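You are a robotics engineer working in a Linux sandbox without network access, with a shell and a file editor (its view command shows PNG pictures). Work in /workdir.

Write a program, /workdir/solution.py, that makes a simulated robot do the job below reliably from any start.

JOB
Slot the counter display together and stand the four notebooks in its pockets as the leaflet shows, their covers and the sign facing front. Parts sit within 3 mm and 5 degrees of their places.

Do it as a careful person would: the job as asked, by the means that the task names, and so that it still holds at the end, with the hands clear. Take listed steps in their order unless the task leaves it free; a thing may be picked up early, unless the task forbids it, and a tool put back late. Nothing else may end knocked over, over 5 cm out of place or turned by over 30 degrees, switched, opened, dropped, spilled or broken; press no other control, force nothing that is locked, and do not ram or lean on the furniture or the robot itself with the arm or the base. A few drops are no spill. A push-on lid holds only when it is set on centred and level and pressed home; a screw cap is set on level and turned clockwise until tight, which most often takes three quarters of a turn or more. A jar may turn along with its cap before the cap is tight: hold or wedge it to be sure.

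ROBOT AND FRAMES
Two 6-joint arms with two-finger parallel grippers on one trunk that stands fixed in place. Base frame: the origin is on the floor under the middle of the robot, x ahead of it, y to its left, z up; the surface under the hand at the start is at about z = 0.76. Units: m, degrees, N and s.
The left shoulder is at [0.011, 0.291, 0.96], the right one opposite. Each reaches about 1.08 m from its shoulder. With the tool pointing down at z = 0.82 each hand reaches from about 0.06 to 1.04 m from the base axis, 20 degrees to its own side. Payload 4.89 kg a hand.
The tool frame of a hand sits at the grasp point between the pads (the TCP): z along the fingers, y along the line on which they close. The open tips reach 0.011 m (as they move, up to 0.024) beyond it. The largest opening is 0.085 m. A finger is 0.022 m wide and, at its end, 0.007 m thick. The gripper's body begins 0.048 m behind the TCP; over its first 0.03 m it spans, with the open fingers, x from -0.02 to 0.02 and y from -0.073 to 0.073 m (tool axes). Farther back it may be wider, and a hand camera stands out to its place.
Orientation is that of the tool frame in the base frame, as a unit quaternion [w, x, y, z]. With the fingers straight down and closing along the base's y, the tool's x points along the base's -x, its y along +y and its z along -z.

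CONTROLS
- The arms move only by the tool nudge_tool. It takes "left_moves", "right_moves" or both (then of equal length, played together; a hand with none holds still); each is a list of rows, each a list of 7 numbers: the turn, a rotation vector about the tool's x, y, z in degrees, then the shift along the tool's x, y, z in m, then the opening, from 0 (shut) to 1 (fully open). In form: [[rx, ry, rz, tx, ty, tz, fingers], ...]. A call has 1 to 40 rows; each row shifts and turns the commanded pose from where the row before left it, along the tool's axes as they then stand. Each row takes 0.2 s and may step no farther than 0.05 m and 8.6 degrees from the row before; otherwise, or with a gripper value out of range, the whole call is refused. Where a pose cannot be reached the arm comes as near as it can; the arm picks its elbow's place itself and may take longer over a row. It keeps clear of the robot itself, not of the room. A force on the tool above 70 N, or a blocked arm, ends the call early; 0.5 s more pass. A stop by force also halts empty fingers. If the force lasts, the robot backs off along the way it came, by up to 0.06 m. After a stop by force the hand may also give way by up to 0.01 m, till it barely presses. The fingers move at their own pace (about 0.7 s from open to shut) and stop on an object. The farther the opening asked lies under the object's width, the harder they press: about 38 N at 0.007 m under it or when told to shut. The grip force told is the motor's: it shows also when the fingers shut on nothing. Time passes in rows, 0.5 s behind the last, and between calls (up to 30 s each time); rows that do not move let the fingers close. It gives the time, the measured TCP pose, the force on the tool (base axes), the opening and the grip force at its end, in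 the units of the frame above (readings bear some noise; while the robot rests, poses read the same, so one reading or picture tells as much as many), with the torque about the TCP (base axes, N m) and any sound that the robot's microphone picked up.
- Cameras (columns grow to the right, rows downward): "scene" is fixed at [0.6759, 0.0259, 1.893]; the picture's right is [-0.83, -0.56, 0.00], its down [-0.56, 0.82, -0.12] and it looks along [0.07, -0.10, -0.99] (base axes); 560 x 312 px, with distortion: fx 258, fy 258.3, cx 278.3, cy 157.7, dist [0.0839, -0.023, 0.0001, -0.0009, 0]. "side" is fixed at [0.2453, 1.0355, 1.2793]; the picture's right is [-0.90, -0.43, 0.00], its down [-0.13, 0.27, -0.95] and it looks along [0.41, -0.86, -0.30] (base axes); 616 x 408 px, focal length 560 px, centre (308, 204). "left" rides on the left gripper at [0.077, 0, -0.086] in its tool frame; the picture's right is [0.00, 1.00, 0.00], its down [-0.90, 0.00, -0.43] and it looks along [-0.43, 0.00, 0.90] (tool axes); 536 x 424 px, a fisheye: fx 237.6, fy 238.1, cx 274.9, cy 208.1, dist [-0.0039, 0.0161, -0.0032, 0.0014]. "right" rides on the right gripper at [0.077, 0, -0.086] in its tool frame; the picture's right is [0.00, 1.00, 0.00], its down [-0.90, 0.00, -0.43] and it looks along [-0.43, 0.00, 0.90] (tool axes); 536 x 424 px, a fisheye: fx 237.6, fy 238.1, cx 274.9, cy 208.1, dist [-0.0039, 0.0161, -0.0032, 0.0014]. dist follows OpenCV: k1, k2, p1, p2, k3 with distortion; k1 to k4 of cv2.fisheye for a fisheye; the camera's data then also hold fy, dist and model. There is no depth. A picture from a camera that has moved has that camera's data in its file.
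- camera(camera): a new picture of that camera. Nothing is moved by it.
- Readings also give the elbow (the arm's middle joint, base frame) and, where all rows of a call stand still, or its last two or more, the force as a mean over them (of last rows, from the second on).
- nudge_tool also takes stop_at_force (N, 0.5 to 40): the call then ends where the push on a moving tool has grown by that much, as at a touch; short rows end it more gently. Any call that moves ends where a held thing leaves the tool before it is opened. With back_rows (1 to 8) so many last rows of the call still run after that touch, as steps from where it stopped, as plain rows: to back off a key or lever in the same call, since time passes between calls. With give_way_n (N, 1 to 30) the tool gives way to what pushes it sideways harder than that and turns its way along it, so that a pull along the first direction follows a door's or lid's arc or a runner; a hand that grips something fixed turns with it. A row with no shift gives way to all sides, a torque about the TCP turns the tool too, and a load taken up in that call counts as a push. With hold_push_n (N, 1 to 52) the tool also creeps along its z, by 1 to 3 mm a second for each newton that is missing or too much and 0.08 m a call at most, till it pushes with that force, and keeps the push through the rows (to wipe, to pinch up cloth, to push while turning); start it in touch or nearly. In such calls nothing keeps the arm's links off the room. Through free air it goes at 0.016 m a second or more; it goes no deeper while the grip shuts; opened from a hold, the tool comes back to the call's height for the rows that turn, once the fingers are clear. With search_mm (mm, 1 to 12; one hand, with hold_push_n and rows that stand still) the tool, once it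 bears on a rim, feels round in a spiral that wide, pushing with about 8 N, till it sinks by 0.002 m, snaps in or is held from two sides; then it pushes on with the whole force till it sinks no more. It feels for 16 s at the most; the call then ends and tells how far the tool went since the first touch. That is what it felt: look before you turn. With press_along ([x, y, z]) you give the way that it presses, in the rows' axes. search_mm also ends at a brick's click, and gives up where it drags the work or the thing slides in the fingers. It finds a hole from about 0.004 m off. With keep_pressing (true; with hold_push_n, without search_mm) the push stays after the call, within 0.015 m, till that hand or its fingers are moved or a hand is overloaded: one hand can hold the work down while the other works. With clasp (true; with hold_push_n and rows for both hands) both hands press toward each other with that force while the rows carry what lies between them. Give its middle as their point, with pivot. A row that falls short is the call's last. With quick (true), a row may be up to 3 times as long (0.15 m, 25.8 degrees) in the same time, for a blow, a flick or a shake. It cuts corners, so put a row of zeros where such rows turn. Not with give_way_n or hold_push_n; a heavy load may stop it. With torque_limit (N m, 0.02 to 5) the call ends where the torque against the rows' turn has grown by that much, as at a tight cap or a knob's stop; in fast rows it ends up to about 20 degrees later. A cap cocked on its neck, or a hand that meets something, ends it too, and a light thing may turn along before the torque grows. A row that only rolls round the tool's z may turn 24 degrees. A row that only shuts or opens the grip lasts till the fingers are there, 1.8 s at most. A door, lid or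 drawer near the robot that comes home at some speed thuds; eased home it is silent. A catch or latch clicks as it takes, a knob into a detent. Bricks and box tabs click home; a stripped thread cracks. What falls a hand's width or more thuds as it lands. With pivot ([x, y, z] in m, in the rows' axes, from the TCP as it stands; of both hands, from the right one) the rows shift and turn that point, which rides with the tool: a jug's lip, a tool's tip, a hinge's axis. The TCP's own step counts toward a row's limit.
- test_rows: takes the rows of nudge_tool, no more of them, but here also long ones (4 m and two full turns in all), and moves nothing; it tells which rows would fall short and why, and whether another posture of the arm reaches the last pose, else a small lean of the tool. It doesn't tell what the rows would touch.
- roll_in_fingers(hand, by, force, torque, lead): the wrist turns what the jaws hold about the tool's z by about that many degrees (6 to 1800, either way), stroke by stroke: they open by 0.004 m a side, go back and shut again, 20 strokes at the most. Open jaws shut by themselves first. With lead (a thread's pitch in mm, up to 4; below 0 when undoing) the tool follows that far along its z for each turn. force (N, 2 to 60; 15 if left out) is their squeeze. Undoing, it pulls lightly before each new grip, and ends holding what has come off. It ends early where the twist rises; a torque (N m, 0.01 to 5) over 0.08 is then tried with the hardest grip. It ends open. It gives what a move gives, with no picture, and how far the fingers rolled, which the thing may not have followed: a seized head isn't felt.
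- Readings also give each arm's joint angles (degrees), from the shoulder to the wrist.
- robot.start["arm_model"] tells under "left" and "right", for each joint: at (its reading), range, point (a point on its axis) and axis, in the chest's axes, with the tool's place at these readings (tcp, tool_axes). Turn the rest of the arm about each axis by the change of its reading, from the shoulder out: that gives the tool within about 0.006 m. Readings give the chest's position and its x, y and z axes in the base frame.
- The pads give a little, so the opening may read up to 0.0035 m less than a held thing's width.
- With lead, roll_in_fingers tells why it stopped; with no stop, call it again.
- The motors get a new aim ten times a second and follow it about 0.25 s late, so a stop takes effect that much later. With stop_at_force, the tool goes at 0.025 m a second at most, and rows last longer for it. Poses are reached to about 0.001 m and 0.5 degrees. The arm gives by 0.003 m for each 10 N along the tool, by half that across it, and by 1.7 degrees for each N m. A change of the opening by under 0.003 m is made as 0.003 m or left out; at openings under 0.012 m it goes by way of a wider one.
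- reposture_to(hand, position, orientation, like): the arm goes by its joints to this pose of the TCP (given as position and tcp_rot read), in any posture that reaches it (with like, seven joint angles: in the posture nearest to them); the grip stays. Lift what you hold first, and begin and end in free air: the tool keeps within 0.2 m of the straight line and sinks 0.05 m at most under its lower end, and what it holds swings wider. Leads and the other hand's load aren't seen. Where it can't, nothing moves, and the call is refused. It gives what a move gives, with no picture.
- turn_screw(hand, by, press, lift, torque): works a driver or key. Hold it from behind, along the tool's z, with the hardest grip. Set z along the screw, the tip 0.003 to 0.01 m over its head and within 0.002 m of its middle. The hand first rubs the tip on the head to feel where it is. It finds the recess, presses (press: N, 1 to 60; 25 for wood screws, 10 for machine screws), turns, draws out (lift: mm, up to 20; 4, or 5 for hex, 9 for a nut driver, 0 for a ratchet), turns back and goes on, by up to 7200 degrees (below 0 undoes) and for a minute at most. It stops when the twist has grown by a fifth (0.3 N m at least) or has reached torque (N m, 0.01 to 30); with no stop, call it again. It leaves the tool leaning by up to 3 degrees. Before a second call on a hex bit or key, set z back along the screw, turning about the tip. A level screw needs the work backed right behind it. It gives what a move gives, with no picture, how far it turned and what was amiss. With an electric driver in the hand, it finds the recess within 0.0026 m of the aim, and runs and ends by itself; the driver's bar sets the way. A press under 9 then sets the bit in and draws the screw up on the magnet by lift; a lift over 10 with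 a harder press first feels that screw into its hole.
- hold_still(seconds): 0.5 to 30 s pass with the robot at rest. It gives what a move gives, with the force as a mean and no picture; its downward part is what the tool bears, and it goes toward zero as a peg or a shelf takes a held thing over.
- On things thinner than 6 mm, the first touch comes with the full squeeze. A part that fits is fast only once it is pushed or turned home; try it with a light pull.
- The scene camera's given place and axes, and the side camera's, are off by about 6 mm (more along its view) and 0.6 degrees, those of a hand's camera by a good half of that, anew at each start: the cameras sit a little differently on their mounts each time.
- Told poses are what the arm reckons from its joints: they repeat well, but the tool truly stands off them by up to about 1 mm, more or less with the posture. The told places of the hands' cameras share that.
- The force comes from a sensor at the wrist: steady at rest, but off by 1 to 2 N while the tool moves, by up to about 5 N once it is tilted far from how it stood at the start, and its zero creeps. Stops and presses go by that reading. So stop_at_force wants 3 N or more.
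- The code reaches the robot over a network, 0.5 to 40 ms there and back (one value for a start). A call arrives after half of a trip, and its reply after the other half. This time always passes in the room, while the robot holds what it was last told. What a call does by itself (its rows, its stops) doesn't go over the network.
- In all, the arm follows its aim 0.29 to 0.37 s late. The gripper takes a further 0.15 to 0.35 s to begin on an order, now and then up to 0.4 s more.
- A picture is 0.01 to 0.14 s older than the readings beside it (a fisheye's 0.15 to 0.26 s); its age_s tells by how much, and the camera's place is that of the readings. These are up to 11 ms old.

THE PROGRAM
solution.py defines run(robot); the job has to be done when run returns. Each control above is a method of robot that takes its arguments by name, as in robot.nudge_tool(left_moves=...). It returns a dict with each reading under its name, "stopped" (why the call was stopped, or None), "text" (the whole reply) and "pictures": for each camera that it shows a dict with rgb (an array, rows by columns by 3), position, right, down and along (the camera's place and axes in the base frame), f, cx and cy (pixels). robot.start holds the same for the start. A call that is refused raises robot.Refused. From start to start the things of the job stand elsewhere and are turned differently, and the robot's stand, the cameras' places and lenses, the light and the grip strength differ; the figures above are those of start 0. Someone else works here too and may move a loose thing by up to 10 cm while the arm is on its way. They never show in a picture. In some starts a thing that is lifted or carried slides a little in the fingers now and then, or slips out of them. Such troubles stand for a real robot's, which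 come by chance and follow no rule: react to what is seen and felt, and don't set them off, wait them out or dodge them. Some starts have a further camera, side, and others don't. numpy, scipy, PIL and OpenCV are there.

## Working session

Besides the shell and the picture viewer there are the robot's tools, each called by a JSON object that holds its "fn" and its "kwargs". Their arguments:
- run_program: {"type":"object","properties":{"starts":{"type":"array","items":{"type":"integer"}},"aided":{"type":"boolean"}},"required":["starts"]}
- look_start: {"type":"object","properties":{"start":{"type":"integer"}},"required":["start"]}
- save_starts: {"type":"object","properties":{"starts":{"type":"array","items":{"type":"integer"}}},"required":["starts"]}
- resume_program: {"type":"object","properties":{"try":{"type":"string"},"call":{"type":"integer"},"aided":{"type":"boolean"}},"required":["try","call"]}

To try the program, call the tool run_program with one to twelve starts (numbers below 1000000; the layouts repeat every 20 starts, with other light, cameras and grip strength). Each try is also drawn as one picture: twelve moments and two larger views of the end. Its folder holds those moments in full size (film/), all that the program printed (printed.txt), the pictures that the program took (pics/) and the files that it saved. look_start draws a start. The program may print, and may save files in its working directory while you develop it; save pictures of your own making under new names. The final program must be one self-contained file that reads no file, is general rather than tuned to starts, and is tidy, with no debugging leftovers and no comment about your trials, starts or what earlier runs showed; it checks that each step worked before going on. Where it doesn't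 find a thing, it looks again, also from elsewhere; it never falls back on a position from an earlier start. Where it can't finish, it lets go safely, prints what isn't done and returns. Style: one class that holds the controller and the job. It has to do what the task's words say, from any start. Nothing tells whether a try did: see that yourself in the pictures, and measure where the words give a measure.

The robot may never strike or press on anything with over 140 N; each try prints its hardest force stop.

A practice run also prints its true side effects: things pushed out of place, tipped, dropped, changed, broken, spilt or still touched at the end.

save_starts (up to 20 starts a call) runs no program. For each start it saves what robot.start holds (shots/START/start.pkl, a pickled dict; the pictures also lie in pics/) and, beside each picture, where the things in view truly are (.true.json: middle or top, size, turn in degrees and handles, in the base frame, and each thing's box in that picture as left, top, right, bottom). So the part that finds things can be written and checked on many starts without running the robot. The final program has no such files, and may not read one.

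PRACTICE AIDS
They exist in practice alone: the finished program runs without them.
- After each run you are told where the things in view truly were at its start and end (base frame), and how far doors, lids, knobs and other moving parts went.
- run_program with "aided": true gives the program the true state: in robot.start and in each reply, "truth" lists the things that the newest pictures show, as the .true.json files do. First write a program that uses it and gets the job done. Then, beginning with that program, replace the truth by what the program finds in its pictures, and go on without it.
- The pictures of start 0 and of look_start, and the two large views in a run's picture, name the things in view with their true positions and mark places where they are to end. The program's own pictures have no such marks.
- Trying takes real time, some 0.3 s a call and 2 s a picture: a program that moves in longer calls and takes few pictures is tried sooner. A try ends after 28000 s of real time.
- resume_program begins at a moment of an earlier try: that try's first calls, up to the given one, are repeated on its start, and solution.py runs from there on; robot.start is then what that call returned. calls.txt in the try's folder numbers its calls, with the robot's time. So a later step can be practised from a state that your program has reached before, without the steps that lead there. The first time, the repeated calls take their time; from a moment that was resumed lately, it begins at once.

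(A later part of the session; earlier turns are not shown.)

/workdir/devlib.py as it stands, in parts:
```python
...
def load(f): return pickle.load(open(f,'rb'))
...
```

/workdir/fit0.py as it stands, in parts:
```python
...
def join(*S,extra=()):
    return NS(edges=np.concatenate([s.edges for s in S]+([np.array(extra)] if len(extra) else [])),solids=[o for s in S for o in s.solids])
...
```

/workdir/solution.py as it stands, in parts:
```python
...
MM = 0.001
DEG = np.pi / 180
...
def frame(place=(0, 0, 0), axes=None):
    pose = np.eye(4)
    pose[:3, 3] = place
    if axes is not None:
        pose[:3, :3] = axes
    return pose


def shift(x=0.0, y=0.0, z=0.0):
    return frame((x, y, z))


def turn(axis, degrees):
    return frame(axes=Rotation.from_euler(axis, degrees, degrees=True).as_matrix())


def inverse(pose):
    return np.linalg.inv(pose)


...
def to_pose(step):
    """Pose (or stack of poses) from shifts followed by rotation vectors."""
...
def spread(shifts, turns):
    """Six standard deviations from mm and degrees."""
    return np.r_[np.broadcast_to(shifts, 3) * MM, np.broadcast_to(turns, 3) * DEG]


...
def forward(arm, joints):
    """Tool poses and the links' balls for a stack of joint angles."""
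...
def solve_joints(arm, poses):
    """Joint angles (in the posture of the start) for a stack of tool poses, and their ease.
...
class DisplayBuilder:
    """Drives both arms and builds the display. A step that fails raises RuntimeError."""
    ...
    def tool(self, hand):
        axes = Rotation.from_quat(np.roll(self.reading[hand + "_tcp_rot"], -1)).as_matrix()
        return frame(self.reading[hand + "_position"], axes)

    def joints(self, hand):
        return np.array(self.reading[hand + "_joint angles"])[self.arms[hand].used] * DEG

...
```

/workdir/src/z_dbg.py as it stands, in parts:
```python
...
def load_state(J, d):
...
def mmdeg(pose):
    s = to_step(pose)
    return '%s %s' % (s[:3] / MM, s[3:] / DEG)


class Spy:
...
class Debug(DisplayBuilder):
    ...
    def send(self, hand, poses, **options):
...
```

{"fn": "run_program", "kwargs": {"starts": [9], "aided": true}}

```text
start 9: the program ran to its end; ended at 477 s after 316 calls; force stops 0; side effects: display medium is still touched; picture: runs/006_start9/film.png
truly, at the start (base frame, m): plywood cheek middle [0.8, -0.2, 0.816], turned -85.0 degrees; plywood cheek middle [0.803, -0.239, 0.816], turned -85.0 degrees; plywood cheek middle [0.806, -0.279, 0.816], turned -85.0 degrees; low cross panel middle [0.657, 0.229, 0.795], turned -56.0 degrees; medium cross panel middle [0.698, 0.257, 0.808], turned -56.0 degrees; tall cross panel middle [0.739, 0.285, 0.82], turned -56.0 degrees; display sign middle [0.778, 0.312, 0.881], turned -56.0 degrees; green display notebook middle [0.749, -0.399, 0.841], turned -88.0 degrees; purple display notebook middle [0.799, -0.397, 0.841], turned -88.0 degrees; red display notebook middle [0.848, -0.395, 0.841], turned -88.0 degrees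; orange display notebook middle [0.898, -0.393, 0.841], turned -88.0 degrees; panel holder middle [0.719, 0.271, 0.775], turned -56.0 degrees
truly, at the end (base frame, m): plywood cheek middle [0.749, 0.077, 0.841], turned -89.0 degrees; plywood cheek middle [0.75, -0.027, 0.851], turned -90.0 degrees; plywood cheek middle [0.75, -0.13, 0.86], turned -90.0 degrees; low cross panel middle [0.718, -0.026, 0.849], turned -90.0 degrees; medium cross panel middle [0.734, -0.029, 0.886], turned -90.0 degrees; tall cross panel middle [0.739, 0.285, 0.82], turned -56.0 degrees; display sign middle [0.778, 0.312, 0.881], turned -56.0 degrees; green display notebook middle [0.749, -0.399, 0.841], turned -88.0 degrees; purple display notebook middle [0.799, -0.397, 0.841], turned -88.0 degrees; red display notebook middle [0.848, -0.395, 0.841], turned -88.0 degrees; orange display notebook middle [0.898, -0.393, 0.841], turned -88.0 degrees; display base middle [0.749, -0.027, 0.823], turned -90.0 degrees; cheek holder middle [0.803, -0.241, 0.773], turned -84.0 degrees; leaflet middle [1.069, -0.001, 0.893], turned -98.0 degrees; panel holder middle [0.719, 0.271, 0.775], turned -56.0 degrees; notebook holder middle [0.824, -0.396, 0.781], turned -88.0 degrees
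.02 -0.   -0.01] sup 0.74 0.81 case 57
[311  471s cpu  27]    send left 35 {'stop_at_force': 5} err [ -0.59  -2.23 -26.4 ] [-0.3   0.03 -0.02] F [-0.3 -0.5 -0.9] gap 4.1 q [ 25.5  51.1  53.6 104.8  90.  -64.5] stopped in row 23 (left hand): the force on the tool changed by as muc []
[311  471s cpu  27]  lower 5 height 25.1 dF [-0.3 -0.6 -0.3]
[312  472s cpu  27]    send left 15 {'stop_at_force': 8} err [ -1.69  -2.23 -24.19] [-0.38  0.11  0.14] F [ 0.2 -2.4 -1.3] gap 4.1 q [ 25.6  51.3  53.7 105.2  90.2 -64.4] stopped in row 5 (left hand): the force on the tool changed by as much []
[312  472s cpu  27]  lower 8 height 22.0 dF [ 0.5 -1.9 -0.4]
[313  474s cpu  27]    send left 13 {'stop_at_force': 12} err [ -1.28  -2.01 -18.39] [-0.38  0.11  0.14] F [ 0.3 -1.3 -1.9] gap 4.1 q [ 25.6  51.5  54.2 105.8  90.1 -64.5] stopped in row 6 (left hand): the force on the tool changed by as much []
[313  474s cpu  27]  lower 12 height 16.4 dF [ 0.1  1.1 -0.6]
[316  477s cpu  29]  find base score 0.31 [765.26 -41.16 758.6 ] 3.0 vs truth [ 16.26 -14.16 -39.4 ] yaw 3.0 tilt 5 case 58
[316  477s cpu  29]  locate base False agree [0.36 0.19] sup [0.28 0.23 0.08 0.17 0.11] moved [0. 0. 0.] [0. 0. 0.] vs truth [  0.75  -2.5  -38.22] yaw 0.0 tilt 5 case 59
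[316  477s cpu  29]  hold medium panel vs seat [ 0.61  0.17 64.87] [ 0.11  0.05 -0.09] | in hand [0. 0. 0.] [-0. -0. -0.] | holder [0. 0. 0.] [0. 0. 0.] sup 0.74 0.28 case 60
[316  477s cpu  29]  !!! FAIL RuntimeError('the base does not show')
Traceback (most recent call last):
  File "solution.py", line 1545, in run
    J.build()
    ~~~~~~~^^
  File "solution.py", line 1366, in build
    self.move(part, part.home)
    ~~~~~~~~~^^^^^^^^^^^^^^^^^
  File "solution.py", line 1527, in move
    return super().move(part, seat)
           ~~~~~~~~~~~~^^^^^^^^^^^^
  File "solution.py", line 1343, in move
    self.insert(hand, seat)
    ~~~~~~~~~~~^^^^^^^^^^^^
  File "solution.py", line 1311, in insert
    self.align(hand, seat, bias + aside * min(seat.slack, 0.5 * MM))
    ~~~~~~~~~~^^^^^^^^^^^^^^^^^^^^^^^^^^^^^^^^^^^^^^^^^^^^^^^^^^^^^^
  File "solution.py", line 1281, in align
    self.measure_hold(hand, seat)
    ~~~~~~~~~~~~~~~~~^^^^^^^^^^^^
  File "solution.py", line 1502, in measure_hold
    super().measure_hold(hand, seat)
    ~~~~~~~~~~~~~~~~~~~~^^^^^^^^^^^^
  File "solution.py", line 1261, in measure_hold
    raise RuntimeError(f"the {holder.name} does not show")
RuntimeError: the base does not show

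[316  477s cpu  29]  END
```

```bash
cd /workdir; cut -c1-260 runs/006_start9/printed.txt | head -150
```

```text
[  6    8s cpu   3]  find base score 0.81 [746.16 -27.16 760.  ] 0.0  case 1
[  6    8s cpu   4]  find panel rack score 0.71 [714.41 271.64 760.  ] -56.0 vs truth [-4.59  0.64 -0.  ] yaw 0.0 tilt 0 case 2
[  6    8s cpu   4]  find notebook rack score 0.69 [ 821.26 -389.6   760.  ] -87.0  case 3
[  6    8s cpu   5]  find cheek rack score 0.70 [ 796.81 -235.71  760.  ] 5.0 vs truth [-6.19  3.29 -0.  ] yaw 0.0 tilt 0 case 4
[ 18   36s cpu   6]  calibrate left [ 0.91  1.07 -3.32] [-0.18  0.26 -0.07] base [749.95 -29.84 759.87] sup 0.84 vs truth [-0.03  0.16 -0.13] yaw 0.1 tilt 0 case 5
[ 31   66s cpu   7]  calibrate right [-2.09  0.8  -1.84] [-0.05 -0.25  0.35] base [749.95 -30.58 758.6 ] sup 0.92 vs truth [-0.08 -0.58 -1.4 ] yaw 0.1 tilt 0 case 6
[ 32   72s cpu   8]  locate panel rack True agree [0.9  0.62] sup [0.48 0.72 0.8  0.64 0.82] moved [ 1.82  3.83 -1.49] [0.03 0.02 0.4 ] vs truth [-0.4   1.27 -1.49] yaw 0.4 tilt 0 case 7
[ 32   72s cpu   8]  locate notebook rack True agree [0.83 0.62] sup [0.56 0.69 0.51 0.54 0.55] moved [ 5.47  1.26 -1.61] [ 0.    0.03 -0.38]  case 8
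[ 32   72s cpu   8]  locate cheek rack True agree [0.94 0.48] sup [0.46 0.64 0.64 0.63] moved [ 5.42 -4.47 -0.88] [-0.   -0.01 -0.01]  case 9
[ 32   72s cpu   8]  === MOVE left cheek to base right x 12 z -7 lean 0 flip 0 cost 0.14
[ 34   77s cpu   8]  locate cheek rack True agree [0.96 0.58] sup [0.52 0.79 0.69 0.68] moved [ 1.   -0.81 -0.23] [ 0.03 -0.03 -0.3 ] vs truth [ 0.67 -1.42 -1.11] yaw -0.3 tilt 0 case 10
[ 37   85s cpu   9]  locate cheek rack True agree [0.96 0.67] sup [0.59 0.86 0.81 0.75] moved [0.69 0.34 0.29] [-0.01 -0.03  0.14] vs truth [ 1.32 -1.02 -0.82] yaw -0.2 tilt 0 case 11
[ 47  106s cpu   9]  hold left cheek vs seat [-0.49  0.98 34.33] [ 0.45 -0.48  0.35] | in hand [ 0.58 -0.58 -0.24] [ 0.15 -0.37  0.2 ] | holder [ 0.37 -0.16 -0.28] [ 0.04  0.04 -0.  ] sup 0.77 0.83 case 12
[ 52  110s cpu  10]  hold left cheek vs seat [-0.28 -0.83 18.48] [-0.13  0.16 -0.14] | in hand [-0.33  0.04  0.31] [-0.13  0.14  0.05] | holder [-0.2   0.14  0.18] [-0.01 -0.04 -0.03] sup 0.77 0.82 case 13
[ 57  114s cpu  10]  hold left cheek vs seat [-1.14 -0.77 18.38] [-0.12  0.06 -0.15] | in hand [ 0.43 -0.24  0.01] [ 0.01 -0.11  0.04] | holder [ 0.27 -0.2  -0.11] [ 0.   -0.01  0.05] sup 0.79 0.82 case 14
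[ 59  117s cpu  10]    send right 3 {'stop_at_force': 6} err [ 1.72  1.9  -0.92] [-0.08  0.25 -0.2 ] F [0.  0.1 0.1] gap 4.1 q [26.1 58.7 41.3 99.6 89.9 25.9]  []
[ 62  118s cpu  10]  hold left cheek vs seat [-0.42 -0.73 18.34] [-0.15  0.19  0.46] | in hand [-0.16 -0.09  0.09] [-0.03  0.01 -0.06] | holder [-0.11 -0.24  0.15] [ 0.01 -0.01 -0.1 ] sup 0.79 0.83 case 15
[ 67  122s cpu  10]  hold left cheek vs seat [ 0.81 -0.67 19.15] [-0.19 -0.32 -0.2 ] | in hand [ 0.08  0.02 -0.13] [-0.04  0.03  0.02] | holder [ 0.12  0.28 -0.05] [-0.   -0.03  0.11] sup 0.78 0.83 case 16
[ 72  126s cpu  11]  hold left cheek vs seat [ 0.13  1.15 18.2 ] [ 0.21  0.01 -0.19] | in hand [ 0.02  0.15 -0.16] [-0.04 -0.17 -0.01] | holder [-0.25  0.04 -0.02] [ 0.01  0.07 -0.03] sup 0.77 0.81 case 17
[ 76  132s cpu  11]    send right 18 {'stop_at_force': 5} err [  1.31   1.47 -19.3 ] [ 0.05  0.01 -0.27] F [-0.6  0.5  1.7] gap 4.1 q [26.  58.8 41.6 99.9 89.9 25.9] stopped in row 9 (right hand): the force on the tool changed by as muc []
[ 76  132s cpu  11]  lower 5 height 16.6 dF [ 0.1 -0.4  1.2]
[ 79  134s cpu  11]  hold left cheek vs seat [-0.38 -0.46 20.12] [-0.23  0.38  0.41] | in hand [-0.27  0.03 -0.39] [ 0.04  0.38 -0.  ] | holder [ 0.31  0.02 -0.18] [ 0.02 -0.1  -0.03] sup 0.76 0.84 case 18
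[ 84  138s cpu  11]  hold left cheek vs seat [ 1.41  0.89 19.42] [ 0.21 -0.36 -0.22] | in hand [ 0.21 -0.18  0.38] [-0.07 -0.21 -0.01] | holder [-0.24 -0.02  0.06] [-0.05  0.07  0.04] sup 0.79 0.82 case 19
[ 89  142s cpu  12]  hold left cheek vs seat [-1.22 -0.77 18.52] [-0.3   0.15 -0.18] | in hand [-0.1   0.07  0.1 ] [-0.04  0.03 -0.01] | holder [0.15 0.03 0.07] [ 0.02 -0.01 -0.04] sup 0.78 0.83 case 20
[ 94  146s cpu  12]  hold left cheek vs seat [ 1.18  0.14 18.96] [ 0.1  -0.21  0.18] | in hand [ 0.28 -0.19  0.26] [-0.08 -0.15 -0.03] | holder [-0.03  0.1   0.1 ] [-0.01 -0.03  0.07] sup 0.77 0.82 case 21
[ 99  150s cpu  12]  hold left cheek vs seat [-0.42  0.81 19.16] [ 0.08 -0.26  0.27] | in hand [-0.11 -0.12 -0.14] [-0.01 -0.01  0.01] | holder [ 0.03 -0.29  0.05] [ 0.    0.04 -0.08] sup 0.77 0.81 case 22
[104  154s cpu  12]  hold left cheek vs seat [-1.04 -0.06 18.21] [ 0.06  0.32 -0.3 ] | in hand [-0.2  -0.06 -0.26] [-0.02  0.14 -0.04] | holder [-0.17  0.2  -0.21] [0.   0.01 0.07] sup 0.80 0.83 case 23
[108  162s cpu  12]    send right 18 {'stop_at_force': 5} err [ 1.49  0.74 -2.43] [-0.32  0.03  0.14] F [-0.2  0.4  1.5] gap 4.1 q [ 25.9  59.2  43.3 102.2  89.5  26.3] stopped in row 18 (right hand): the force on the tool changed by as mu []
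[108  162s cpu  12]  lower 5 height 0.5 dF [-0.4  0.1  1.2]
[112  166s cpu  13]  seated left cheek True [-0.39  0.33  0.65] [ 0.28  0.35 -0.14] sup 0.79 vs truth [-0.04 -0.93 -0.79] yaw -0.1 tilt 0 case 24
[112  166s cpu  13]  === MOVE middle cheek to base right x 12 z -7 lean 0 flip 0 cost 0.13
[115  175s cpu  13]  locate cheek rack True agree [0.95 0.61] sup [0.63 0.78 0.7 ] moved [-0.37 -1.54 -0.06] [0.01 0.04 0.34] vs truth [ 1.1  -0.58 -0.88] yaw 0.2 tilt 0 case 25
[118  183s cpu  13]  locate cheek rack True agree [0.95 0.71] sup [0.67 0.84 0.79] moved [ 0.8   0.47 -0.21] [-0.01 -0.01 -0.06] vs truth [ 1.85 -0.04 -1.09] yaw 0.1 tilt 0 case 26
[130  208s cpu  14]  hold middle cheek vs seat [-0.44  0.51 33.83] [0.17 0.15 0.48] | in hand [ 0.96 -0.8   0.7 ] [0.08 0.1  0.23] | holder [-0.37  0.4   0.5 ] [-0.02 -0.    0.03] sup 0.78 0.84 case 27
[133  212s cpu  14]    send right 3 {'stop_at_force': 6} err [1.72 1.87 0.49] [-0.23  0.2  -0.18] F [-0.6 -0.2  0.6] gap 4.1 q [ 19.5  48.9  60.2 109.2  89.9  19.7]  []
[135  212s cpu  14]  hold middle cheek vs seat [-0.32  0.6  18.89] [0.03 0.08 0.01] | in hand [ 0.08 -0.02 -0.12] [-0.1   0.01  0.03] | holder [0.1  0.1  0.01] [ 0.04  0.08 -0.08] sup 0.81 0.80 case 28
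[140  216s cpu  14]  hold middle cheek vs seat [ 0.97  0.52 18.68] [ 0.   -0.06 -0.08] | in hand [ 0.11 -0.05 -0.15] [-0.05 -0.18 -0.02] | holder [0.04 0.12 0.06] [-0.02 -0.04  0.08] sup 0.83 0.80 case 29
[142  219s cpu  14]    send right 3 {'stop_at_force': 6} err [2.12 1.48 0.38] [-0.26  0.23 -0.12] F [-0.6  0.4  0.5] gap 4.1 q [ 19.5  48.8  60.3 109.2  89.9  19.8]  []
[145  220s cpu  15]  hold middle cheek vs seat [ 0.43 -0.29 19.06] [-0.09  0.05 -0.08] | in hand [-0.07 -0.15 -0.12] [-0.03  0.1   0.  ] | holder [-0.12 -0.32 -0.3 ] [ 0.07 -0.01  0.  ] sup 0.82 0.83 case 30
[150  224s cpu  15]  hold middle cheek vs seat [-0.63 -0.33 19.85] [-0.13  0.12 -0.04] | in hand [-0.2   0.06  0.04] [-0.05  0.06 -0.01] | holder [ 0.06 -0.1   0.04] [-0.   -0.   -0.06] sup 0.83 0.83 case 31
[155  228s cpu  15]  hold middle cheek vs seat [-0.03 -0.32 19.66] [-0.16 -0.33 -0.11] | in hand [0.23 0.02 0.34] [-0.03  0.01 -0.01] | holder [0.02 0.01 0.05] [-0.    0.01  0.06] sup 0.81 0.81 case 32
[158  232s cpu  16]    send right 3 {'stop_at_force': 6} err [ 2.24  1.19 -0.6 ] [0.13 0.07 0.12] F [-0.6 -0.3  0.4] gap 4.1 q [ 19.4  48.8  60.4 109.2  89.9  19.7]  []
[159  235s cpu  16]    send right 18 {'stop_at_force': 5} err [  2.12   1.57 -19.  ] [0.13 0.07 0.12] F [-0.8  0.1  0.3] gap 4.1 q [ 19.4  48.9  60.6 109.6  89.9  19.7] stopped in row 8 (right hand): the force on the tool changed by as muc []
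[159  235s cpu  16]  lower 5 height 16.5 dF [-0.2  0.4 -0.1]
[160  236s cpu  16]    send right 4 {} err [2.04 1.69 0.46] [0.13 0.07 0.12] F [0.2 0.6 0.1] gap 4.1 q [ 19.4  48.7  60.4 109.1  89.9  19.7]  []
[162  236s cpu  16]  hold middle cheek vs seat [-0.69 -0.56 20.17] [-0.19  0.15 -0.11] | in hand [-0.36 -0.19 -0.57] [-0.02  0.01 -0.04] | holder [-0.1   0.15 -0.18] [ 0.01 -0.01 -0.03] sup 0.83 0.81 case 33
[167  240s cpu  16]  hold middle cheek vs seat [-0.52  0.62 19.57] [ 0.31 -0.03  0.39] | in hand [0.35 0.12 0.4 ] [ 0.   -0.12 -0.09] | holder [ 0.07 -0.09  0.19] [-0.04  0.07 -0.02] sup 0.83 0.81 case 34
[168  242s cpu  16]    send right 3 {'stop_at_force': 6} err [ 2.1   1.51 -0.12] [ 0.    0.19 -0.16] F [0.2 0.  0. ] gap 4.1 q [ 19.5  48.8  60.3 109.2  89.9  19.7]  []
[172  244s cpu  17]  hold middle cheek vs seat [ 0.33 -0.06 19.35] [-0.18  0.13 -0.18] | in hand [-0.38 -0.11 -0.17] [-0.05  0.12  0.05] | holder [-0.13 -0.03 -0.04] [-0.02 -0.04  0.04] sup 0.82 0.82 case 35
[177  248s cpu  17]  hold middle cheek vs seat [ 0.16 -0.21 18.96] [-0.21  0.2  -0.14] | in hand [-0.13 -0.11  0.1 ] [-0.01  0.04  0.03] | holder [ 0.06 -0.05 -0.02] [ 0.03 -0.03 -0.01] sup 0.81 0.83 case 36
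[182  252s cpu  17]  hold middle cheek vs seat [ 0.64  0.16 19.29] [ 0.28 -0.43 -0.15] | in hand [0.39 0.39 0.27] [ 0.01 -0.16 -0.01] | holder [0.11 0.3  0.15] [-0.03  0.01  0.01] sup 0.83 0.82 case 37
[186  258s cpu  17]    send right 18 {'stop_at_force': 5} err [  1.52   0.77 -18.49] [-0.34  0.09 -0.27] F [-0.4  0.4  1. ] gap 4.1 q [ 19.3  48.9  60.7 109.8  89.5  19. ] stopped in row 9 (right hand): the force on the tool changed by as muc []
[186  258s cpu  17]  lower 5 height 16.4 dF [0.6 0.1 0.5]
[189  260s cpu  17]  hold middle cheek vs seat [-0.21  0.23 20.3 ] [0.32 0.24 0.35] | in hand [ 0.09 -0.01 -0.18] [ 0.06  0.27 -0.07] | holder [ 0.12 -0.06 -0.1 ] [ 0.03  0.06 -0.  ] sup 0.82 0.82 case 38
[194  264s cpu  18]  hold middle cheek vs seat [-1.15 -0.34 19.04] [-0.2   0.31 -0.2 ] | in hand [-0.47  0.04  0.11] [-0.07  0.02  0.05] | holder [-0.21  0.01  0.07] [-0.01 -0.04  0.03] sup 0.80 0.82 case 39
[198  270s cpu  18]    send right 17 {'stop_at_force': 5} err [  1.42   1.33 -13.47] [0.   0.3  0.15] F [-0.9 -0.2 -1. ] gap 4.1 q [ 19.5  49.   61.1 110.5  90.1  19.7] stopped in row 12 (right hand): the force on the tool changed by as mu []
[198  270s cpu  18]  lower 5 height 12.3 dF [-0.5 -0.7 -1.5]
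[199  273s cpu  18]    send right 9 {'stop_at_force': 8} err [ 1.55  1.5  -2.31] [0.   0.3  0.15] F [-0.3  0.1  5.7] gap 4.1 q [ 19.5  49.7  61.6 111.7  90.   19.7]  []
[199  273s cpu  18]  lower 8 height 0.6 dF [0.6 0.3 6.7]
[203  278s cpu  18]  seated middle cheek True [-0.26 -0.39  0.48] [-0.21  0.12 -0.1 ] sup 0.78 vs truth [-0.37 -0.83 -0.71] yaw -0.1 tilt 0 case 40
[203  278s cpu  18]  === MOVE right cheek to base right x 6 z -15 lean 0 flip 0 cost 0.11
[206  286s cpu  19]  locate cheek rack True agree [0.91 0.67] sup [0.67 0.82] moved [-0.86 -1.19  0.16] [-0.02  0.02  0.46] vs truth [ 1.1  -1.3  -0.94] yaw -0.4 tilt 0 case 41
[209  294s cpu  19]  locate cheek rack True agree [0.88 0.75] sup [0.73 0.82] moved [0.56 0.45 0.04] [ 0.1  -0.   -0.04] vs truth [ 1.62 -0.82 -0.9 ] yaw -0.5 tilt 0 case 42
[214  302s cpu  19]    send right 3 {'stop_at_force': 6} err [-1.37 -0.21  2.23] [ 0.08 -0.15 -0.19] F [-0.4  0.6  1. ] gap 17.3 q [  0.4  45.3  70.3 115.3  90.1  -5.2]  []
[217  308s cpu  19]    send right 12 {} err [-1.76  0.01  1.99] [ 0.08 -0.15 -0.19] F [-0.2  0.  -0.4] gap 4.1 q [  0.5  43.2  68.3 111.2  90.1  -5.2]  []
[218  312s cpu  19]    send right 19 {} err [-1.55  0.23  2.24] [-0.19 -0.43 -0.19] F [-0.4 -0.2  0.7] gap 4.1 q [ 12.   41.6  72.8 115.   89.8  11.8]  []
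[221  317s cpu  19]  hold right cheek vs seat [ 1.67 -0.25 30.57] [ 0.2  -0.76  0.2 ] | in hand [-0.74 -0.83 -0.7 ] [ 0.02 -0.26  0.05] | holder [-0.34 -0.28  0.44] [0.01 0.07 0.04] sup 0.79 0.82 case 43
[222  319s cpu  19]    send right 4 {'stop_at_force': 6} err [-1.94  0.62  1.77] [-0.04 -0.39 -0.39] F [0.  0.2 0.3] gap 4.1 q [ 12.2  42.7  72.3 114.7  90.   12. ]  []
[223  320s cpu  19]    send right 3 {'stop_at_force': 6} err [-1.15  0.21  2.42] [-0.04 -0.39 -0.39] F [0.1 0.4 0.1] gap 4.1 q [ 12.1  42.6  72.7 114.9  90.   11.9]  []
[224  321s cpu  19]    send right 3 {'stop_at_force': 6} err [-1.34  0.7   2.05] [-0.04 -0.39 -0.39] F [-0.6 -0.1  0.4] gap 4.1 q [ 12.2  42.7  72.3 114.7  90.   12. ]  []
[226  321s cpu  20]  hold right cheek vs seat [ 0.1   0.25 19.31] [-0.22  0.33  0.22] | in hand [-0.27  0.25 -0.04] [-0.07  0.22 -0.03] | holder [-0.1   0.26  0.03] [ 0.01 -0.07 -0.06] sup 0.77 0.81 case 44
[227  323s cpu  20]    send right 3 {'stop_at_force': 6} err [-2.1   0.3   1.79] [ 0.18 -0.06 -0.03] F [-0.2  0.6  0.5] gap 4.1 q [ 12.1  42.7  72.4 114.7  90.   12.4]  []
[229  325s cpu  20]    send right 3 {'stop_at_force': 6} err [-1.32  0.87  2.37] [ 0.18 -0.06 -0.03] F [-0.7  0.3  0.2] gap 4.1 q [ 12.2  42.7  72.6 114.9  90.   12.5]  []
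[231  325s cpu  20]  hold right cheek vs seat [-1.    0.4  18.48] [-0.23  0.31 -0.35] | in hand [ 0.   -0.09  0.12] [-0.01 -0.02  0.06] | holder [ 0.08 -0.07 -0.07] [-0.    0.    0.06] sup 0.78 0.80 case 45
[236  329s cpu  20]  hold right cheek vs seat [ 0.8   0.93 18.07] [ 0.3  -0.24  0.22] | in hand [ 0.68 -0.19 -0.2 ] [-0.07 -0.1  -0.02] | holder [ 0.28 -0.29  0.02] [-0.02 -0.02 -0.02] sup 0.75 0.80 case 46
[241  334s cpu  21]  hold right cheek vs seat [-0.28  0.24 19.17] [-0.27 -0.28 -0.39] | in hand [-0.15  0.33  0.11] [ 0.03 -0.03 -0.  ] | holder [ 0.05  0.49 -0.04] [0.02 0.02 0.03] sup 0.77 0.80 case 47
[243  336s cpu  21]    send right 3 {'stop_at_force': 6} err [-1.77  0.65  1.65] [-0.08 -0.16 -0.09] F [-0.7  0.3 -0.3] gap 4.1 q [ 12.   42.7  72.6 115.   89.5  11.8]  []
[246  337s cpu  21]  hold right cheek vs seat [-0.74 -0.23 19.  ] [0.28 0.09 0.19] | in hand [ 0.33 -0.25  0.14] [ 0.06 -0.22 -0.02] | holder [-0.05 -0.21  0.13] [-0.02 -0.01 -0.03] sup 0.77 0.81 case 48
[250  344s cpu  21]    send right 18 {'stop_at_force': 5} err [-0.76 -0.17 -8.82] [ 0.1  -0.19 -0.29] F [-0.4  0.  -1.4] gap 4.1 q [ 12.2  43.4  73.  115.9  90.   12. ] stopped in row 13 (right hand): the force on the tool changed by as mu []
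[250  344s cpu  21]  lower 5 height 8.4 dF [ 0.   0.3 -1.5]
[251  346s cpu  21]    send right 6 {'stop_at_force': 8} err [-1.2   0.23 -4.01] [ 0.1  -0.19 -0.29] F [-1.9 -0.4  4.8] gap 4.1 q [ 12.2  43.8  73.1 116.5  90.   12. ]  []
[251  346s cpu  21]  lower 8 height 2.5 dF [-1.5 -0.4  6.2]
[252  348s cpu  21]  lower 12 height 0.6 dF [-1.  -0.2  5.4]
[254  353s cpu  21]    send right 12 {} err [ 0.68 -0.09  2.64] [-0. -0.  0.] F [-0.4  0.5 -0.1] gap 16.8 q [ 12.2  41.2  71.  111.9  90.   12. ]  []
[256  353s cpu  21]  seated right cheek True [-0.06  0.21  0.47] [0.03 0.14 0.22] sup 0.74 vs truth [-0.39 -0.6  -0.12] yaw 0.3 tilt 0 case 49
[256  353s cpu  21]  === MOVE low panel to base left x 20 z 0 lean 0 flip 0 cost 0.31
[257  358s cpu  21]    send right 22 {} err [1.4 0.2 3.7] [-0.23 -0.23  0.34] F [ 0.1 -0.1 -0.3] gap 16.8 q [-11.3 -16.8 108.1  91.4  89.8 -11. ]  []
[260  364s cpu  22]  locate panel rack True agree [0.89 0.74] sup [0.54 0.87 0.73 0.83 0.75] moved [ 0.06 -0.66  0.99] [-0.01 -0.03  0.01] vs truth [-0.92  0.86 -0.5 ] yaw 0.4 tilt 0 case 50
[263  372s cpu  22]  locate panel rack True agree [0.87 0.71] sup [0.56 0.8  0.82 0.84 0.09] moved [0.46 0.24 0.46] [-0.   -0.02  0.03] vs truth [-0.46  0.61 -0.04] yaw 0.4 tilt 0 case 51
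[275  396s cpu  23]  hold low panel vs seat [-0.13 -2.86 64.61] [-0.49 -0.02 -0.24] | in hand [-0.8  -0.01  0.08] [-0.02 -0.08  0.01] | holder [0.48 0.94 0.33] [0.03 0.12 0.02] sup 0.78 0.75 case 52
[280  401s cpu  23]  hold low panel vs seat [-0.04  0.54 49.01] [0.16 0.02 0.29] | in hand [-0.01 -0.33  0.32] [-0.01  0.03  0.05] | holder [-0.26  0.27  0.61] [-0.01  0.    0.  ] sup 0.82 0.68 case 53
[284  410s cpu  23]    send left 31 {'stop_at_force': 5} err [  0.5   -1.92 -17.28] [ 0.35 -0.    0.19] F [ 0.6  0.4 -2.3] gap 4.1 q [ 26.   50.8  59.5 110.4  90.  -64.2] stopped in row 22 (left hand): the force on the tool changed by as muc []
[284  410s cpu  23]  lower 5 height 15.1 dF [ 0.3  0.2 -1.6]
[285  413s cpu  23]    send left 11 {'stop_at_force': 8} err [-0.5  -1.81 -2.61] [0.27 0.24 0.19] F [ 0.3 -3.9  2.6] gap 4.1 q [ 26.1  51.8  59.9 111.7  90.2 -64.1]  []
[285  413s cpu  23]  lower 8 height 0.5 dF [-0.3 -4.3  4.9]
[289  417s cpu  23]  seated low panel True [ 0.11 -0.42  0.69] [-0.5   0.18 -0.1 ] sup 0.84 vs truth [-0.12  0.03  0.05] yaw -0.0 tilt 0 case 54
[289  417s cpu  25]  === MOVE medium panel to base left x 20 z 3 lean 0 flip 0 cost 0.67
[292  428s cpu  26]  locate panel rack True agree [0.86 0.66] sup [0.62 0.69 0.67 0.46] moved [-0.08 -0.12 -0.61] [ 0.07 -0.12 -0.04] vs truth [-0.64  0.63 -0.65] yaw 0.4 tilt 0 case 55
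[294  436s cpu  26]    send left 10 {'stop_at_force': 12} err [1.19 0.57 2.16] [ 0.35 -0.12 -0.08] F [0.1 0.1 0.1] gap 16.3 q [  3.6  31.5  88.9 120.   89.3 -51.9]  []
[295  436s cpu  26]  locate panel rack True agree [0.89 0.73] sup [0.67 0.76 0.71 0.6 ] moved [ 0.17 -0.54 -1.27] [-0.35  0.07  0.02] vs truth [-0.9   0.22 -1.91] yaw 0.4 tilt 0 case 56
[296  438s cpu  26]    send left 3 {} err [1.63 0.11 2.01] [ 0.37  0.   -0.25] F [ 0.3  0.  -0.2] gap 16.3 q [  3.8  31.5  88.7 119.8  89.8 -51.6]  []
[298  440s cpu  26]    send left 3 {} err [1.47 1.25 2.61] [ 0.37  0.   -0.25] F [ 0.1 -0.1 -0.2] gap 16.3 q [  3.8  31.7  88.5 119.8  89.8 -51.6]  []
[307  461s cpu  27]  hold medium panel vs seat [ 0.99 -1.49 79.77] [0.11 0.05 0.07] | in hand [ 0.14 -0.23  3.08] [0.01 0.18 0.11] | holder [-0.31  0.25 -0.07] [ 0.02 -0.   -0.01] sup 0.74 0.81 case 57
[311  471s cpu  27]    send left 35 {'stop_at_force': 5} err [ -0.59  -2.23 -26.4 ] [-0.3   0.03 -0.02] F [-0.3 -0.5 -0.9] gap 4.1 q [ 25.5  51.1  53.6 104.8  90.  -64.5] stopped in row 23 (left hand): the force on the tool changed by as muc []
[311  471s cpu  27]  lower 5 height 25.1 dF [-0.3 -0.6 -0.3]
[312  472s cpu  27]    send left 15 {'stop_at_force': 8} err [ -1.69  -2.23 -24.19] [-0.38  0.11  0.14] F [ 0.2 -2.4 -1.3] gap 4.1 q [ 25.6  51.3  53.7 105.2  90.2 -64.4] stopped in row 5 (left hand): the force on the tool changed by as much []
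[312  472s cpu  27]  lower 8 height 22.0 dF [ 0.5 -1.9 -0.4]
[313  474s cpu  27]    send left 13 {'stop_at_force': 12} err [ -1.28  -2.01 -18.39] [-0.38  0.11  0.14] F [ 0.3 -1.3 -1.9] gap 4.1 q [ 25.6  51.5  54.2 105.8  90.1 -64.5] stopped in row 6 (left hand): the force on the tool changed by as much []
[313  474s cpu  27]  lower 12 height 16.4 dF [ 0.1  1.1 -0.6]
[316  477s cpu  29]  find base score 0.31 [765.26 -41.16 758.6 ] 3.0 vs truth [ 16.26 -14.16 -39.4 ] yaw 3.0 tilt 5 case 58
[316  477s cpu  29]  locate base False agree [0.36 0.19] sup [0.28 0.23 0.08 0.17 0.11] moved [0. 0. 0.] [0. 0. 0.] vs truth [  0.75  -2.5  -38.22] yaw 0.0 tilt 5 case 59
[316  477s cpu  29]  hold medium panel vs seat [ 0.61  0.17 64.87] [ 0.11  0.05 -0.09] | in hand [0. 0. 0.] [-0. -0. -0.] | holder [0. 0. 0.] [0. 0. 0.] sup 0.74 0.28 case 60
[316  477s cpu  29]  !!! FAIL RuntimeError('the base does not show')
Traceback (most recent call last):
  File "solution.py", line 1545, in run
    J.build()
    ~~~~~~~^^
  File "solution.py", line 1366, in build
    self.move(part, part.home)
    ~~~~~~~~~^^^^^^^^^^^^^^^^^
  File "solution.py", line 1527, in move
    return super().move(part, seat)
           ~~~~~~~~~~~~^^^^^^^^^^^^
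  File "solution.py", line 1343, in move
    self.insert(hand, seat)
    ~~~~~~~~~~~^^^^^^^^^^^^
  File "solution.py", line 1311, in insert
    self.align(hand, seat, bias + aside * min(seat.slack, 0.5 * MM))
    ~~~~~~~~~~^^^^^^^^^^^^^^^^^^^^^^^^^^^^^^^^^^^^^^^^^^^^^^^^^^^^^^
  File "solution.py", line 1281, in align
    self.measure_hold(hand, seat)
    ~~~~~~~~~~~~~~~~~^^^^^^^^^^^^
  File "solution.py", line 1502, in measure_hold
    super().measure_hold(hand, seat)
    ~~~~~~~~~~~~~~~~~~~~^^^^^^^^^^^^
  File "solution.py", line 1261, in measure_hold
    raise RuntimeError(f"the {holder.name} does not show")
RuntimeError: the base does not show

[316  477s cpu  29]  END
```

```bash
cd /workdir; python3 replay.py 006 57 60
```

```text
(no output)
```

View /workdir/v/o.png

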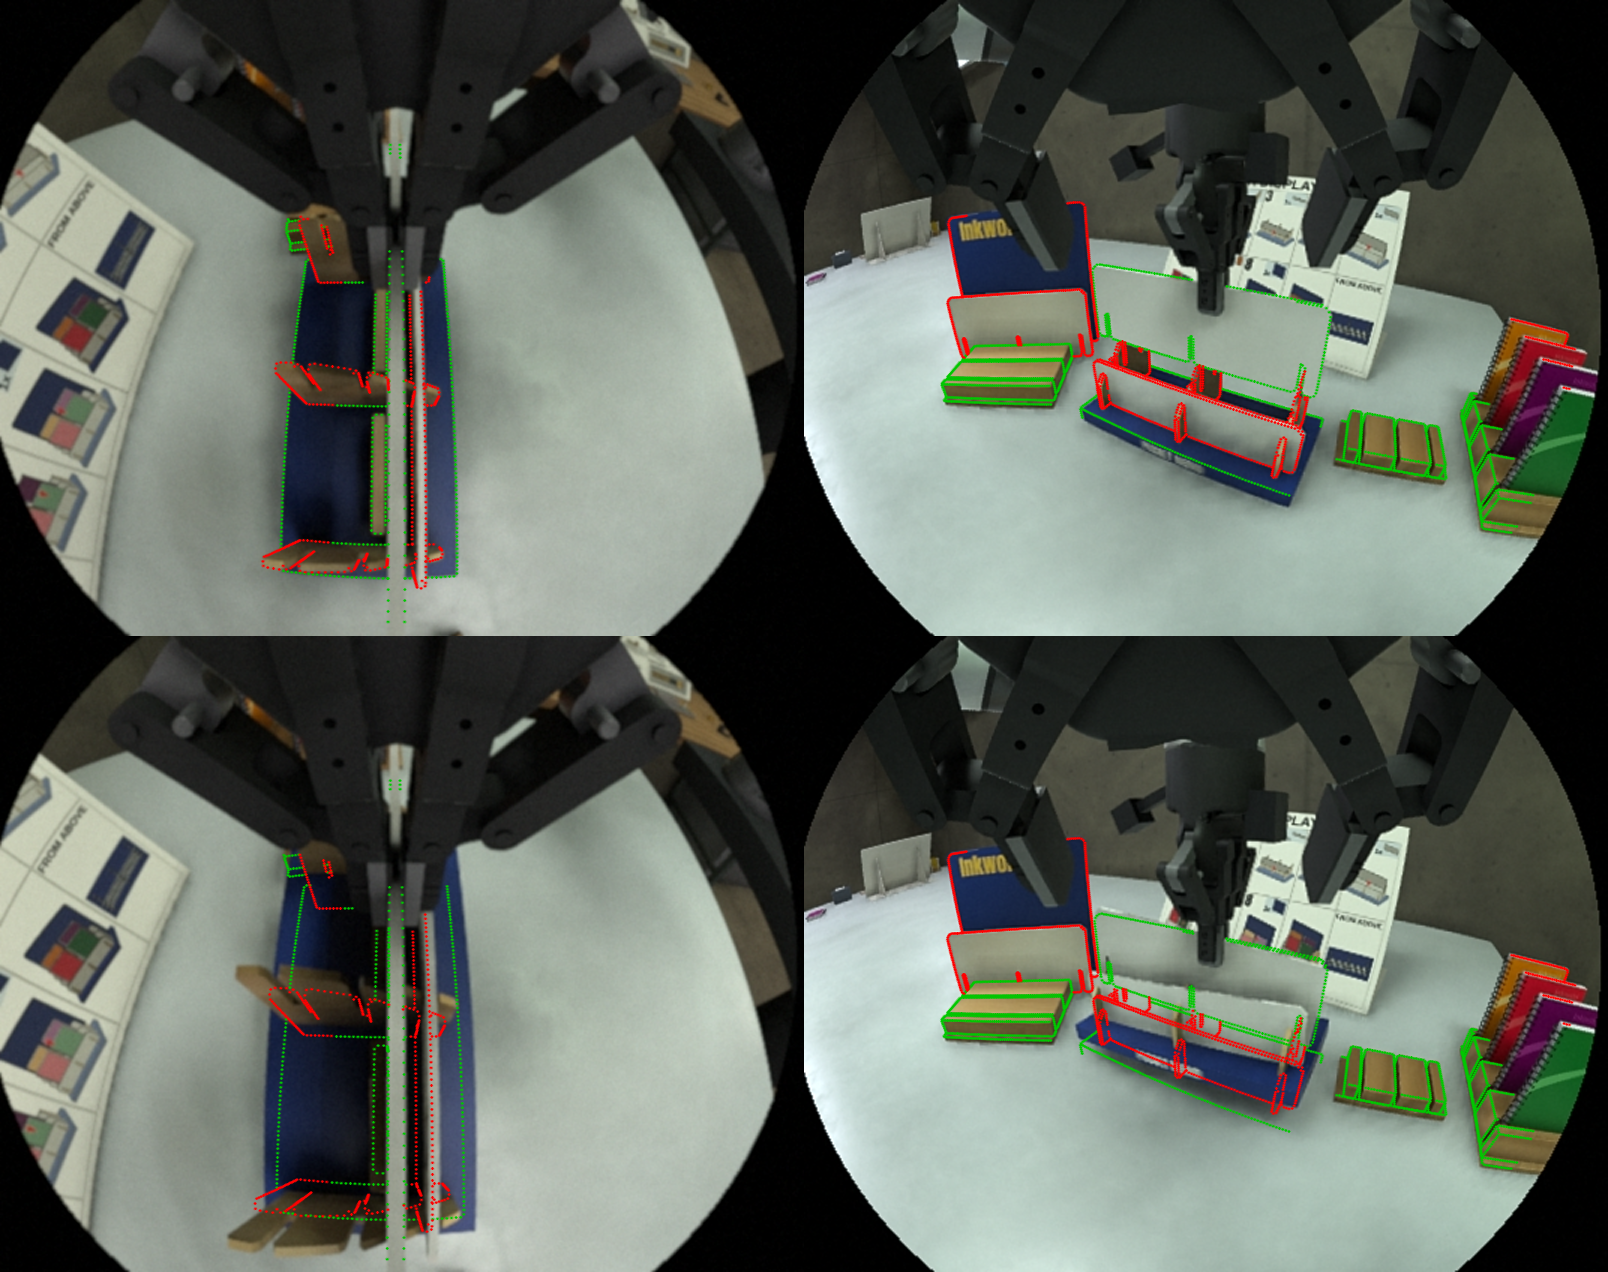

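```bash
cd /workdir; cat >> src/z_dbg.py <<'E'


def resumed(robot, run, state):
    start = pickle.load(open('/workdir/runs/%s/start.pkl' % run, 'rb'))
    spy = Spy(robot)
    spy.start = start
    J = Debug(spy)
    pickle.dump(start, open('start.pkl', 'wb'))
    d = pickle.load(open('/workdir/runs/%s/%s' % (run, state), 'rb'))
    load_state(J, d.get('after', d))
    return J
E
cat > build.py <<'E'
import sys,glob,pickle
core=''.join(open(f).read() for f in sorted(glob.glob('/workdir/src/[a-y]_*.py')))
if len(sys.argv)>1 and sys.argv[1]=='final': out=core
else:
    out=core+open('/workdir/src/z_dbg.py').read()
    if len(sys.argv)>1: out+='\n\n'+open(sys.argv[1]).read()
compile(out,'solution.py','exec'); open('/workdir/solution.py','w').write(out); print(len(out.splitlines()),'lines')
E
cat > x1.py <<'E'
def run(robot):
    J = resumed(robot, '006_start9', 'case_057_hold.pkl')
    h = 'left'; A = J.aim[h].copy(); arm = J.arms[h]; T0 = J.tool(h)
    def raw(poses):
        DisplayBuilder.send(J, h, poses); J.aim[h] = poses[-1]
    def show(tag):
        print(tag, 'cmd', mmdeg(J.aim[h] @ inverse(A) if 0 else frame(J.aim[h][:3, 3] - A[:3, 3], J.aim[h][:3, :3] @ A[:3, :3].T)), 'got', mmdeg(frame(J.tool(h)[:3, 3] - A[:3, 3], J.tool(h)[:3, :3] @ A[:3, :3].T)), 'q', J.joints(h) / DEG)
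    show('start')
    raw([A] * 5); show('still')
    for ax in (1, 0, 2):
        for v in (0.3, 0.6, 0.9, 1.2, 1.5, 2, 2.5, 3, 2.7, 2.4, 2.1, 1.8, 1.5, 1, 0.5, 0):
            raw([frame(np.eye(3)[ax] * v * MM) @ A] * 2); show('xyz'[ax])
    for ax in 'zx':
        for v in (0.15, 0.3, 0.45, 0.6, 0.9, 0.75, 0.6, 0.45, 0.3, 0.15, 0):
            raw([A @ turn(ax, v)] * 2); show('r' + ax)
    q0 = solve_joints(arm, A[None])[0][0]
    rng = np.random.default_rng(1)
    for k in range(8):
        raw([A @ to_pose(rng.normal(0, 1, 6) * spread(2, 0.7))] * 2)
        dq = solve_joints(arm, (shift(z=0.008) @ A)[None])[0][0] - q0 + np.array([0.3, 0, 0, 0, 0.8, 0.8]) * DEG
        raw(list(forward(arm, q0 + np.outer((1, 1, 1, 0.6, 0.3, 0.1, 0, 0), dq))[0])); show('same way')
E
python3 build.py x1.py
```

```text
1583 lines
```

{"fn": "resume_program", "kwargs": {"try": "runs/006_start9", "call": 307}}

```text
start 9: the program ran to its end; ended at 561 s after 87 calls; force stops 0; side effects: display medium is still touched; picture: runs/007_start9/film.png
truly, at the start (base frame, m): plywood cheek middle [0.8, -0.2, 0.816], turned -85.0 degrees; plywood cheek middle [0.803, -0.239, 0.816], turned -85.0 degrees; plywood cheek middle [0.806, -0.279, 0.816], turned -85.0 degrees; low cross panel middle [0.657, 0.229, 0.795], turned -56.0 degrees; medium cross panel middle [0.698, 0.257, 0.808], turned -56.0 degrees; tall cross panel middle [0.739, 0.285, 0.82], turned -56.0 degrees; display sign middle [0.778, 0.312, 0.881], turned -56.0 degrees; green display notebook middle [0.749, -0.399, 0.841], turned -88.0 degrees; purple display notebook middle [0.799, -0.397, 0.841], turned -88.0 degrees; red display notebook middle [0.848, -0.395, 0.841], turned -88.0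 degrees; orange display notebook middle [0.898, -0.393, 0.841], turned -88.0 degrees; panel holder middle [0.719, 0.271, 0.775], turned -56.0 degrees
truly, at the end (base frame, m): plywood cheek middle [0.75, 0.072, 0.812], turned -90.0 degrees; plywood cheek middle [0.75, -0.03, 0.812], turned -90.0 degrees; plywood cheek middle [0.75, -0.133, 0.812], turned -90.0 degrees; low cross panel middle [0.718, -0.03, 0.808], turned -90.0 degrees; medium cross panel middle [0.733, -0.032, 0.9], turned -90.0 degrees; tall cross panel middle [0.739, 0.285, 0.82], turned -56.0 degrees; display sign middle [0.778, 0.312, 0.881], turned -56.0 degrees; green display notebook middle [0.749, -0.399, 0.841], turned -88.0 degrees; purple display notebook middle [0.799, -0.397, 0.841], turned -88.0 degrees; red display notebook middle [0.848, -0.395, 0.841], turned -88.0 degrees; orange display notebook middle [0.898, -0.393, 0.841], turned -88.0 degrees; display base middle [0.75, -0.03, 0.785], turned -90.0 degrees; cheek holder middle [0.803, -0.241, 0.773], turned -84.0 degrees; leaflet middle [1.069, -0.001, 0.893], turned -98.0 degrees; panel holder middle [0.719, 0.271, 0.775], turned -56.0 degrees; notebook holder middle [0.824, -0.396, 0.781], turned -88.0 degrees
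.53] q [ 25.7  49.2  48.8  98.   90.4 -64.8]
rz cmd [0. 0. 0.] [0. 0. 0.] got [-1.61 -0.22 -0.24] [ 0.38 -0.11 -0.53] q [ 25.7  49.2  48.8  98.   90.4 -64.8]
rx cmd [0. 0. 0.] [-0.    0.15  0.  ] got [-1.61 -0.32 -0.24] [ 0.38 -0.11 -0.53] q [ 25.7  49.2  48.8  98.   90.4 -64.8]
rx cmd [0. 0. 0.] [-0.   0.3  0. ] got [-1.61 -0.22 -0.24] [ 0.38 -0.11 -0.53] q [ 25.7  49.2  48.8  98.   90.4 -64.8]
rx cmd [0. 0. 0.] [-0.    0.45  0.  ] got [-1.61 -0.22 -0.44] [ 0.38  0.38 -0.05] q [ 25.6  49.5  48.1  97.1  90.2 -64.4]
rx cmd [0. 0. 0.] [-0.   0.6  0. ] got [-1.51 -0.32 -0.44] [ 0.38  0.38 -0.05] q [ 25.6  49.5  48.1  97.1  90.2 -64.4]
rx cmd [0. 0. 0.] [-0.   0.9  0. ] got [-1.51 -0.32 -0.44] [ 0.38  0.38 -0.05] q [ 25.6  49.5  48.1  97.1  90.2 -64.4]
rx cmd [0. 0. 0.] [-0.    0.75  0.  ] got [-1.51 -0.32 -0.44] [ 0.38  0.38 -0.05] q [ 25.6  49.5  48.1  97.1  90.2 -64.4]
rx cmd [0. 0. 0.] [-0.   0.6  0. ] got [-1.51 -0.32 -0.44] [ 0.38  0.38 -0.05] q [ 25.6  49.5  48.1  97.1  90.2 -64.4]
rx cmd [0. 0. 0.] [-0.    0.45  0.  ] got [-1.51 -0.32 -0.44] [ 0.38  0.38 -0.05] q [ 25.6  49.5  48.1  97.1  90.2 -64.4]
rx cmd [0. 0. 0.] [-0.   0.3  0. ] got [-1.51 -0.32 -0.44] [ 0.38  0.38 -0.05] q [ 25.6  49.5  48.1  97.1  90.2 -64.4]
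rx cmd [0. 0. 0.] [-0.    0.15  0.  ] got [-1.71 -0.22 -0.64] [ 0.38 -0.11 -0.05] q [ 25.7  49.2  48.8  98.   90.4 -64.3]
rx cmd [0. 0. 0.] [0. 0. 0.] got [-1.71 -0.22 -0.64] [ 0.38 -0.11 -0.05] q [ 25.7  49.2  48.8  98.   90.4 -64.3]
same way cmd [ 0.06  0.03 -0.01] [0. 0. 0.] got [-1.81 -0.12 -0.24] [ 0.3  -0.19 -0.21] q [ 25.7  49.1  49.1  98.2  90.4 -64.4]
same way cmd [ 0.06  0.03 -0.01] [0. 0. 0.] got [-1.71 -1.02 -0.44] [ 0.3  -0.19 -0.21] q [ 25.7  49.2  48.9  98.2  90.3 -64.4]
same way cmd [ 0.06  0.03 -0.01] [0. 0. 0.] got [-1.71 -1.12 -0.44] [ 0.14 -0.51 -0.13] q [ 25.7  49.   49.4  98.8  90.3 -64.4]
same way cmd [ 0.06  0.03 -0.01] [0. 0. 0.] got [-1.91 -0.92 -0.44] [ 0.22 -0.43 -0.21] q [ 25.7  49.1  49.3  98.6  90.4 -64.4]
same way cmd [ 0.06  0.03 -0.01] [0. 0. 0.] got [-1.71 -1.02 -0.14] [ 0.22 -0.43 -0.21] q [ 25.7  49.1  49.2  98.5  90.4 -64.4]
same way cmd [ 0.06  0.03 -0.01] [0. 0. 0.] got [-1.61 -1.02  0.06] [ 0.22 -0.43 -0.21] q [ 25.7  49.1  49.1  98.4  90.3 -64.4]
same way cmd [ 0.06  0.03 -0.01] [0. 0. 0.] got [-1.61 -1.02 -0.34] [ 0.22 -0.43 -0.21] q [ 25.7  49.1  49.1  98.4  90.4 -64.4]
same way cmd [ 0.06  0.03 -0.01] [0. 0. 0.] got [-1.71 -2.02  0.06] [ 0.22 -0.27 -0.21] q [ 25.8  49.2  48.9  98.3  90.4 -64.4]
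```

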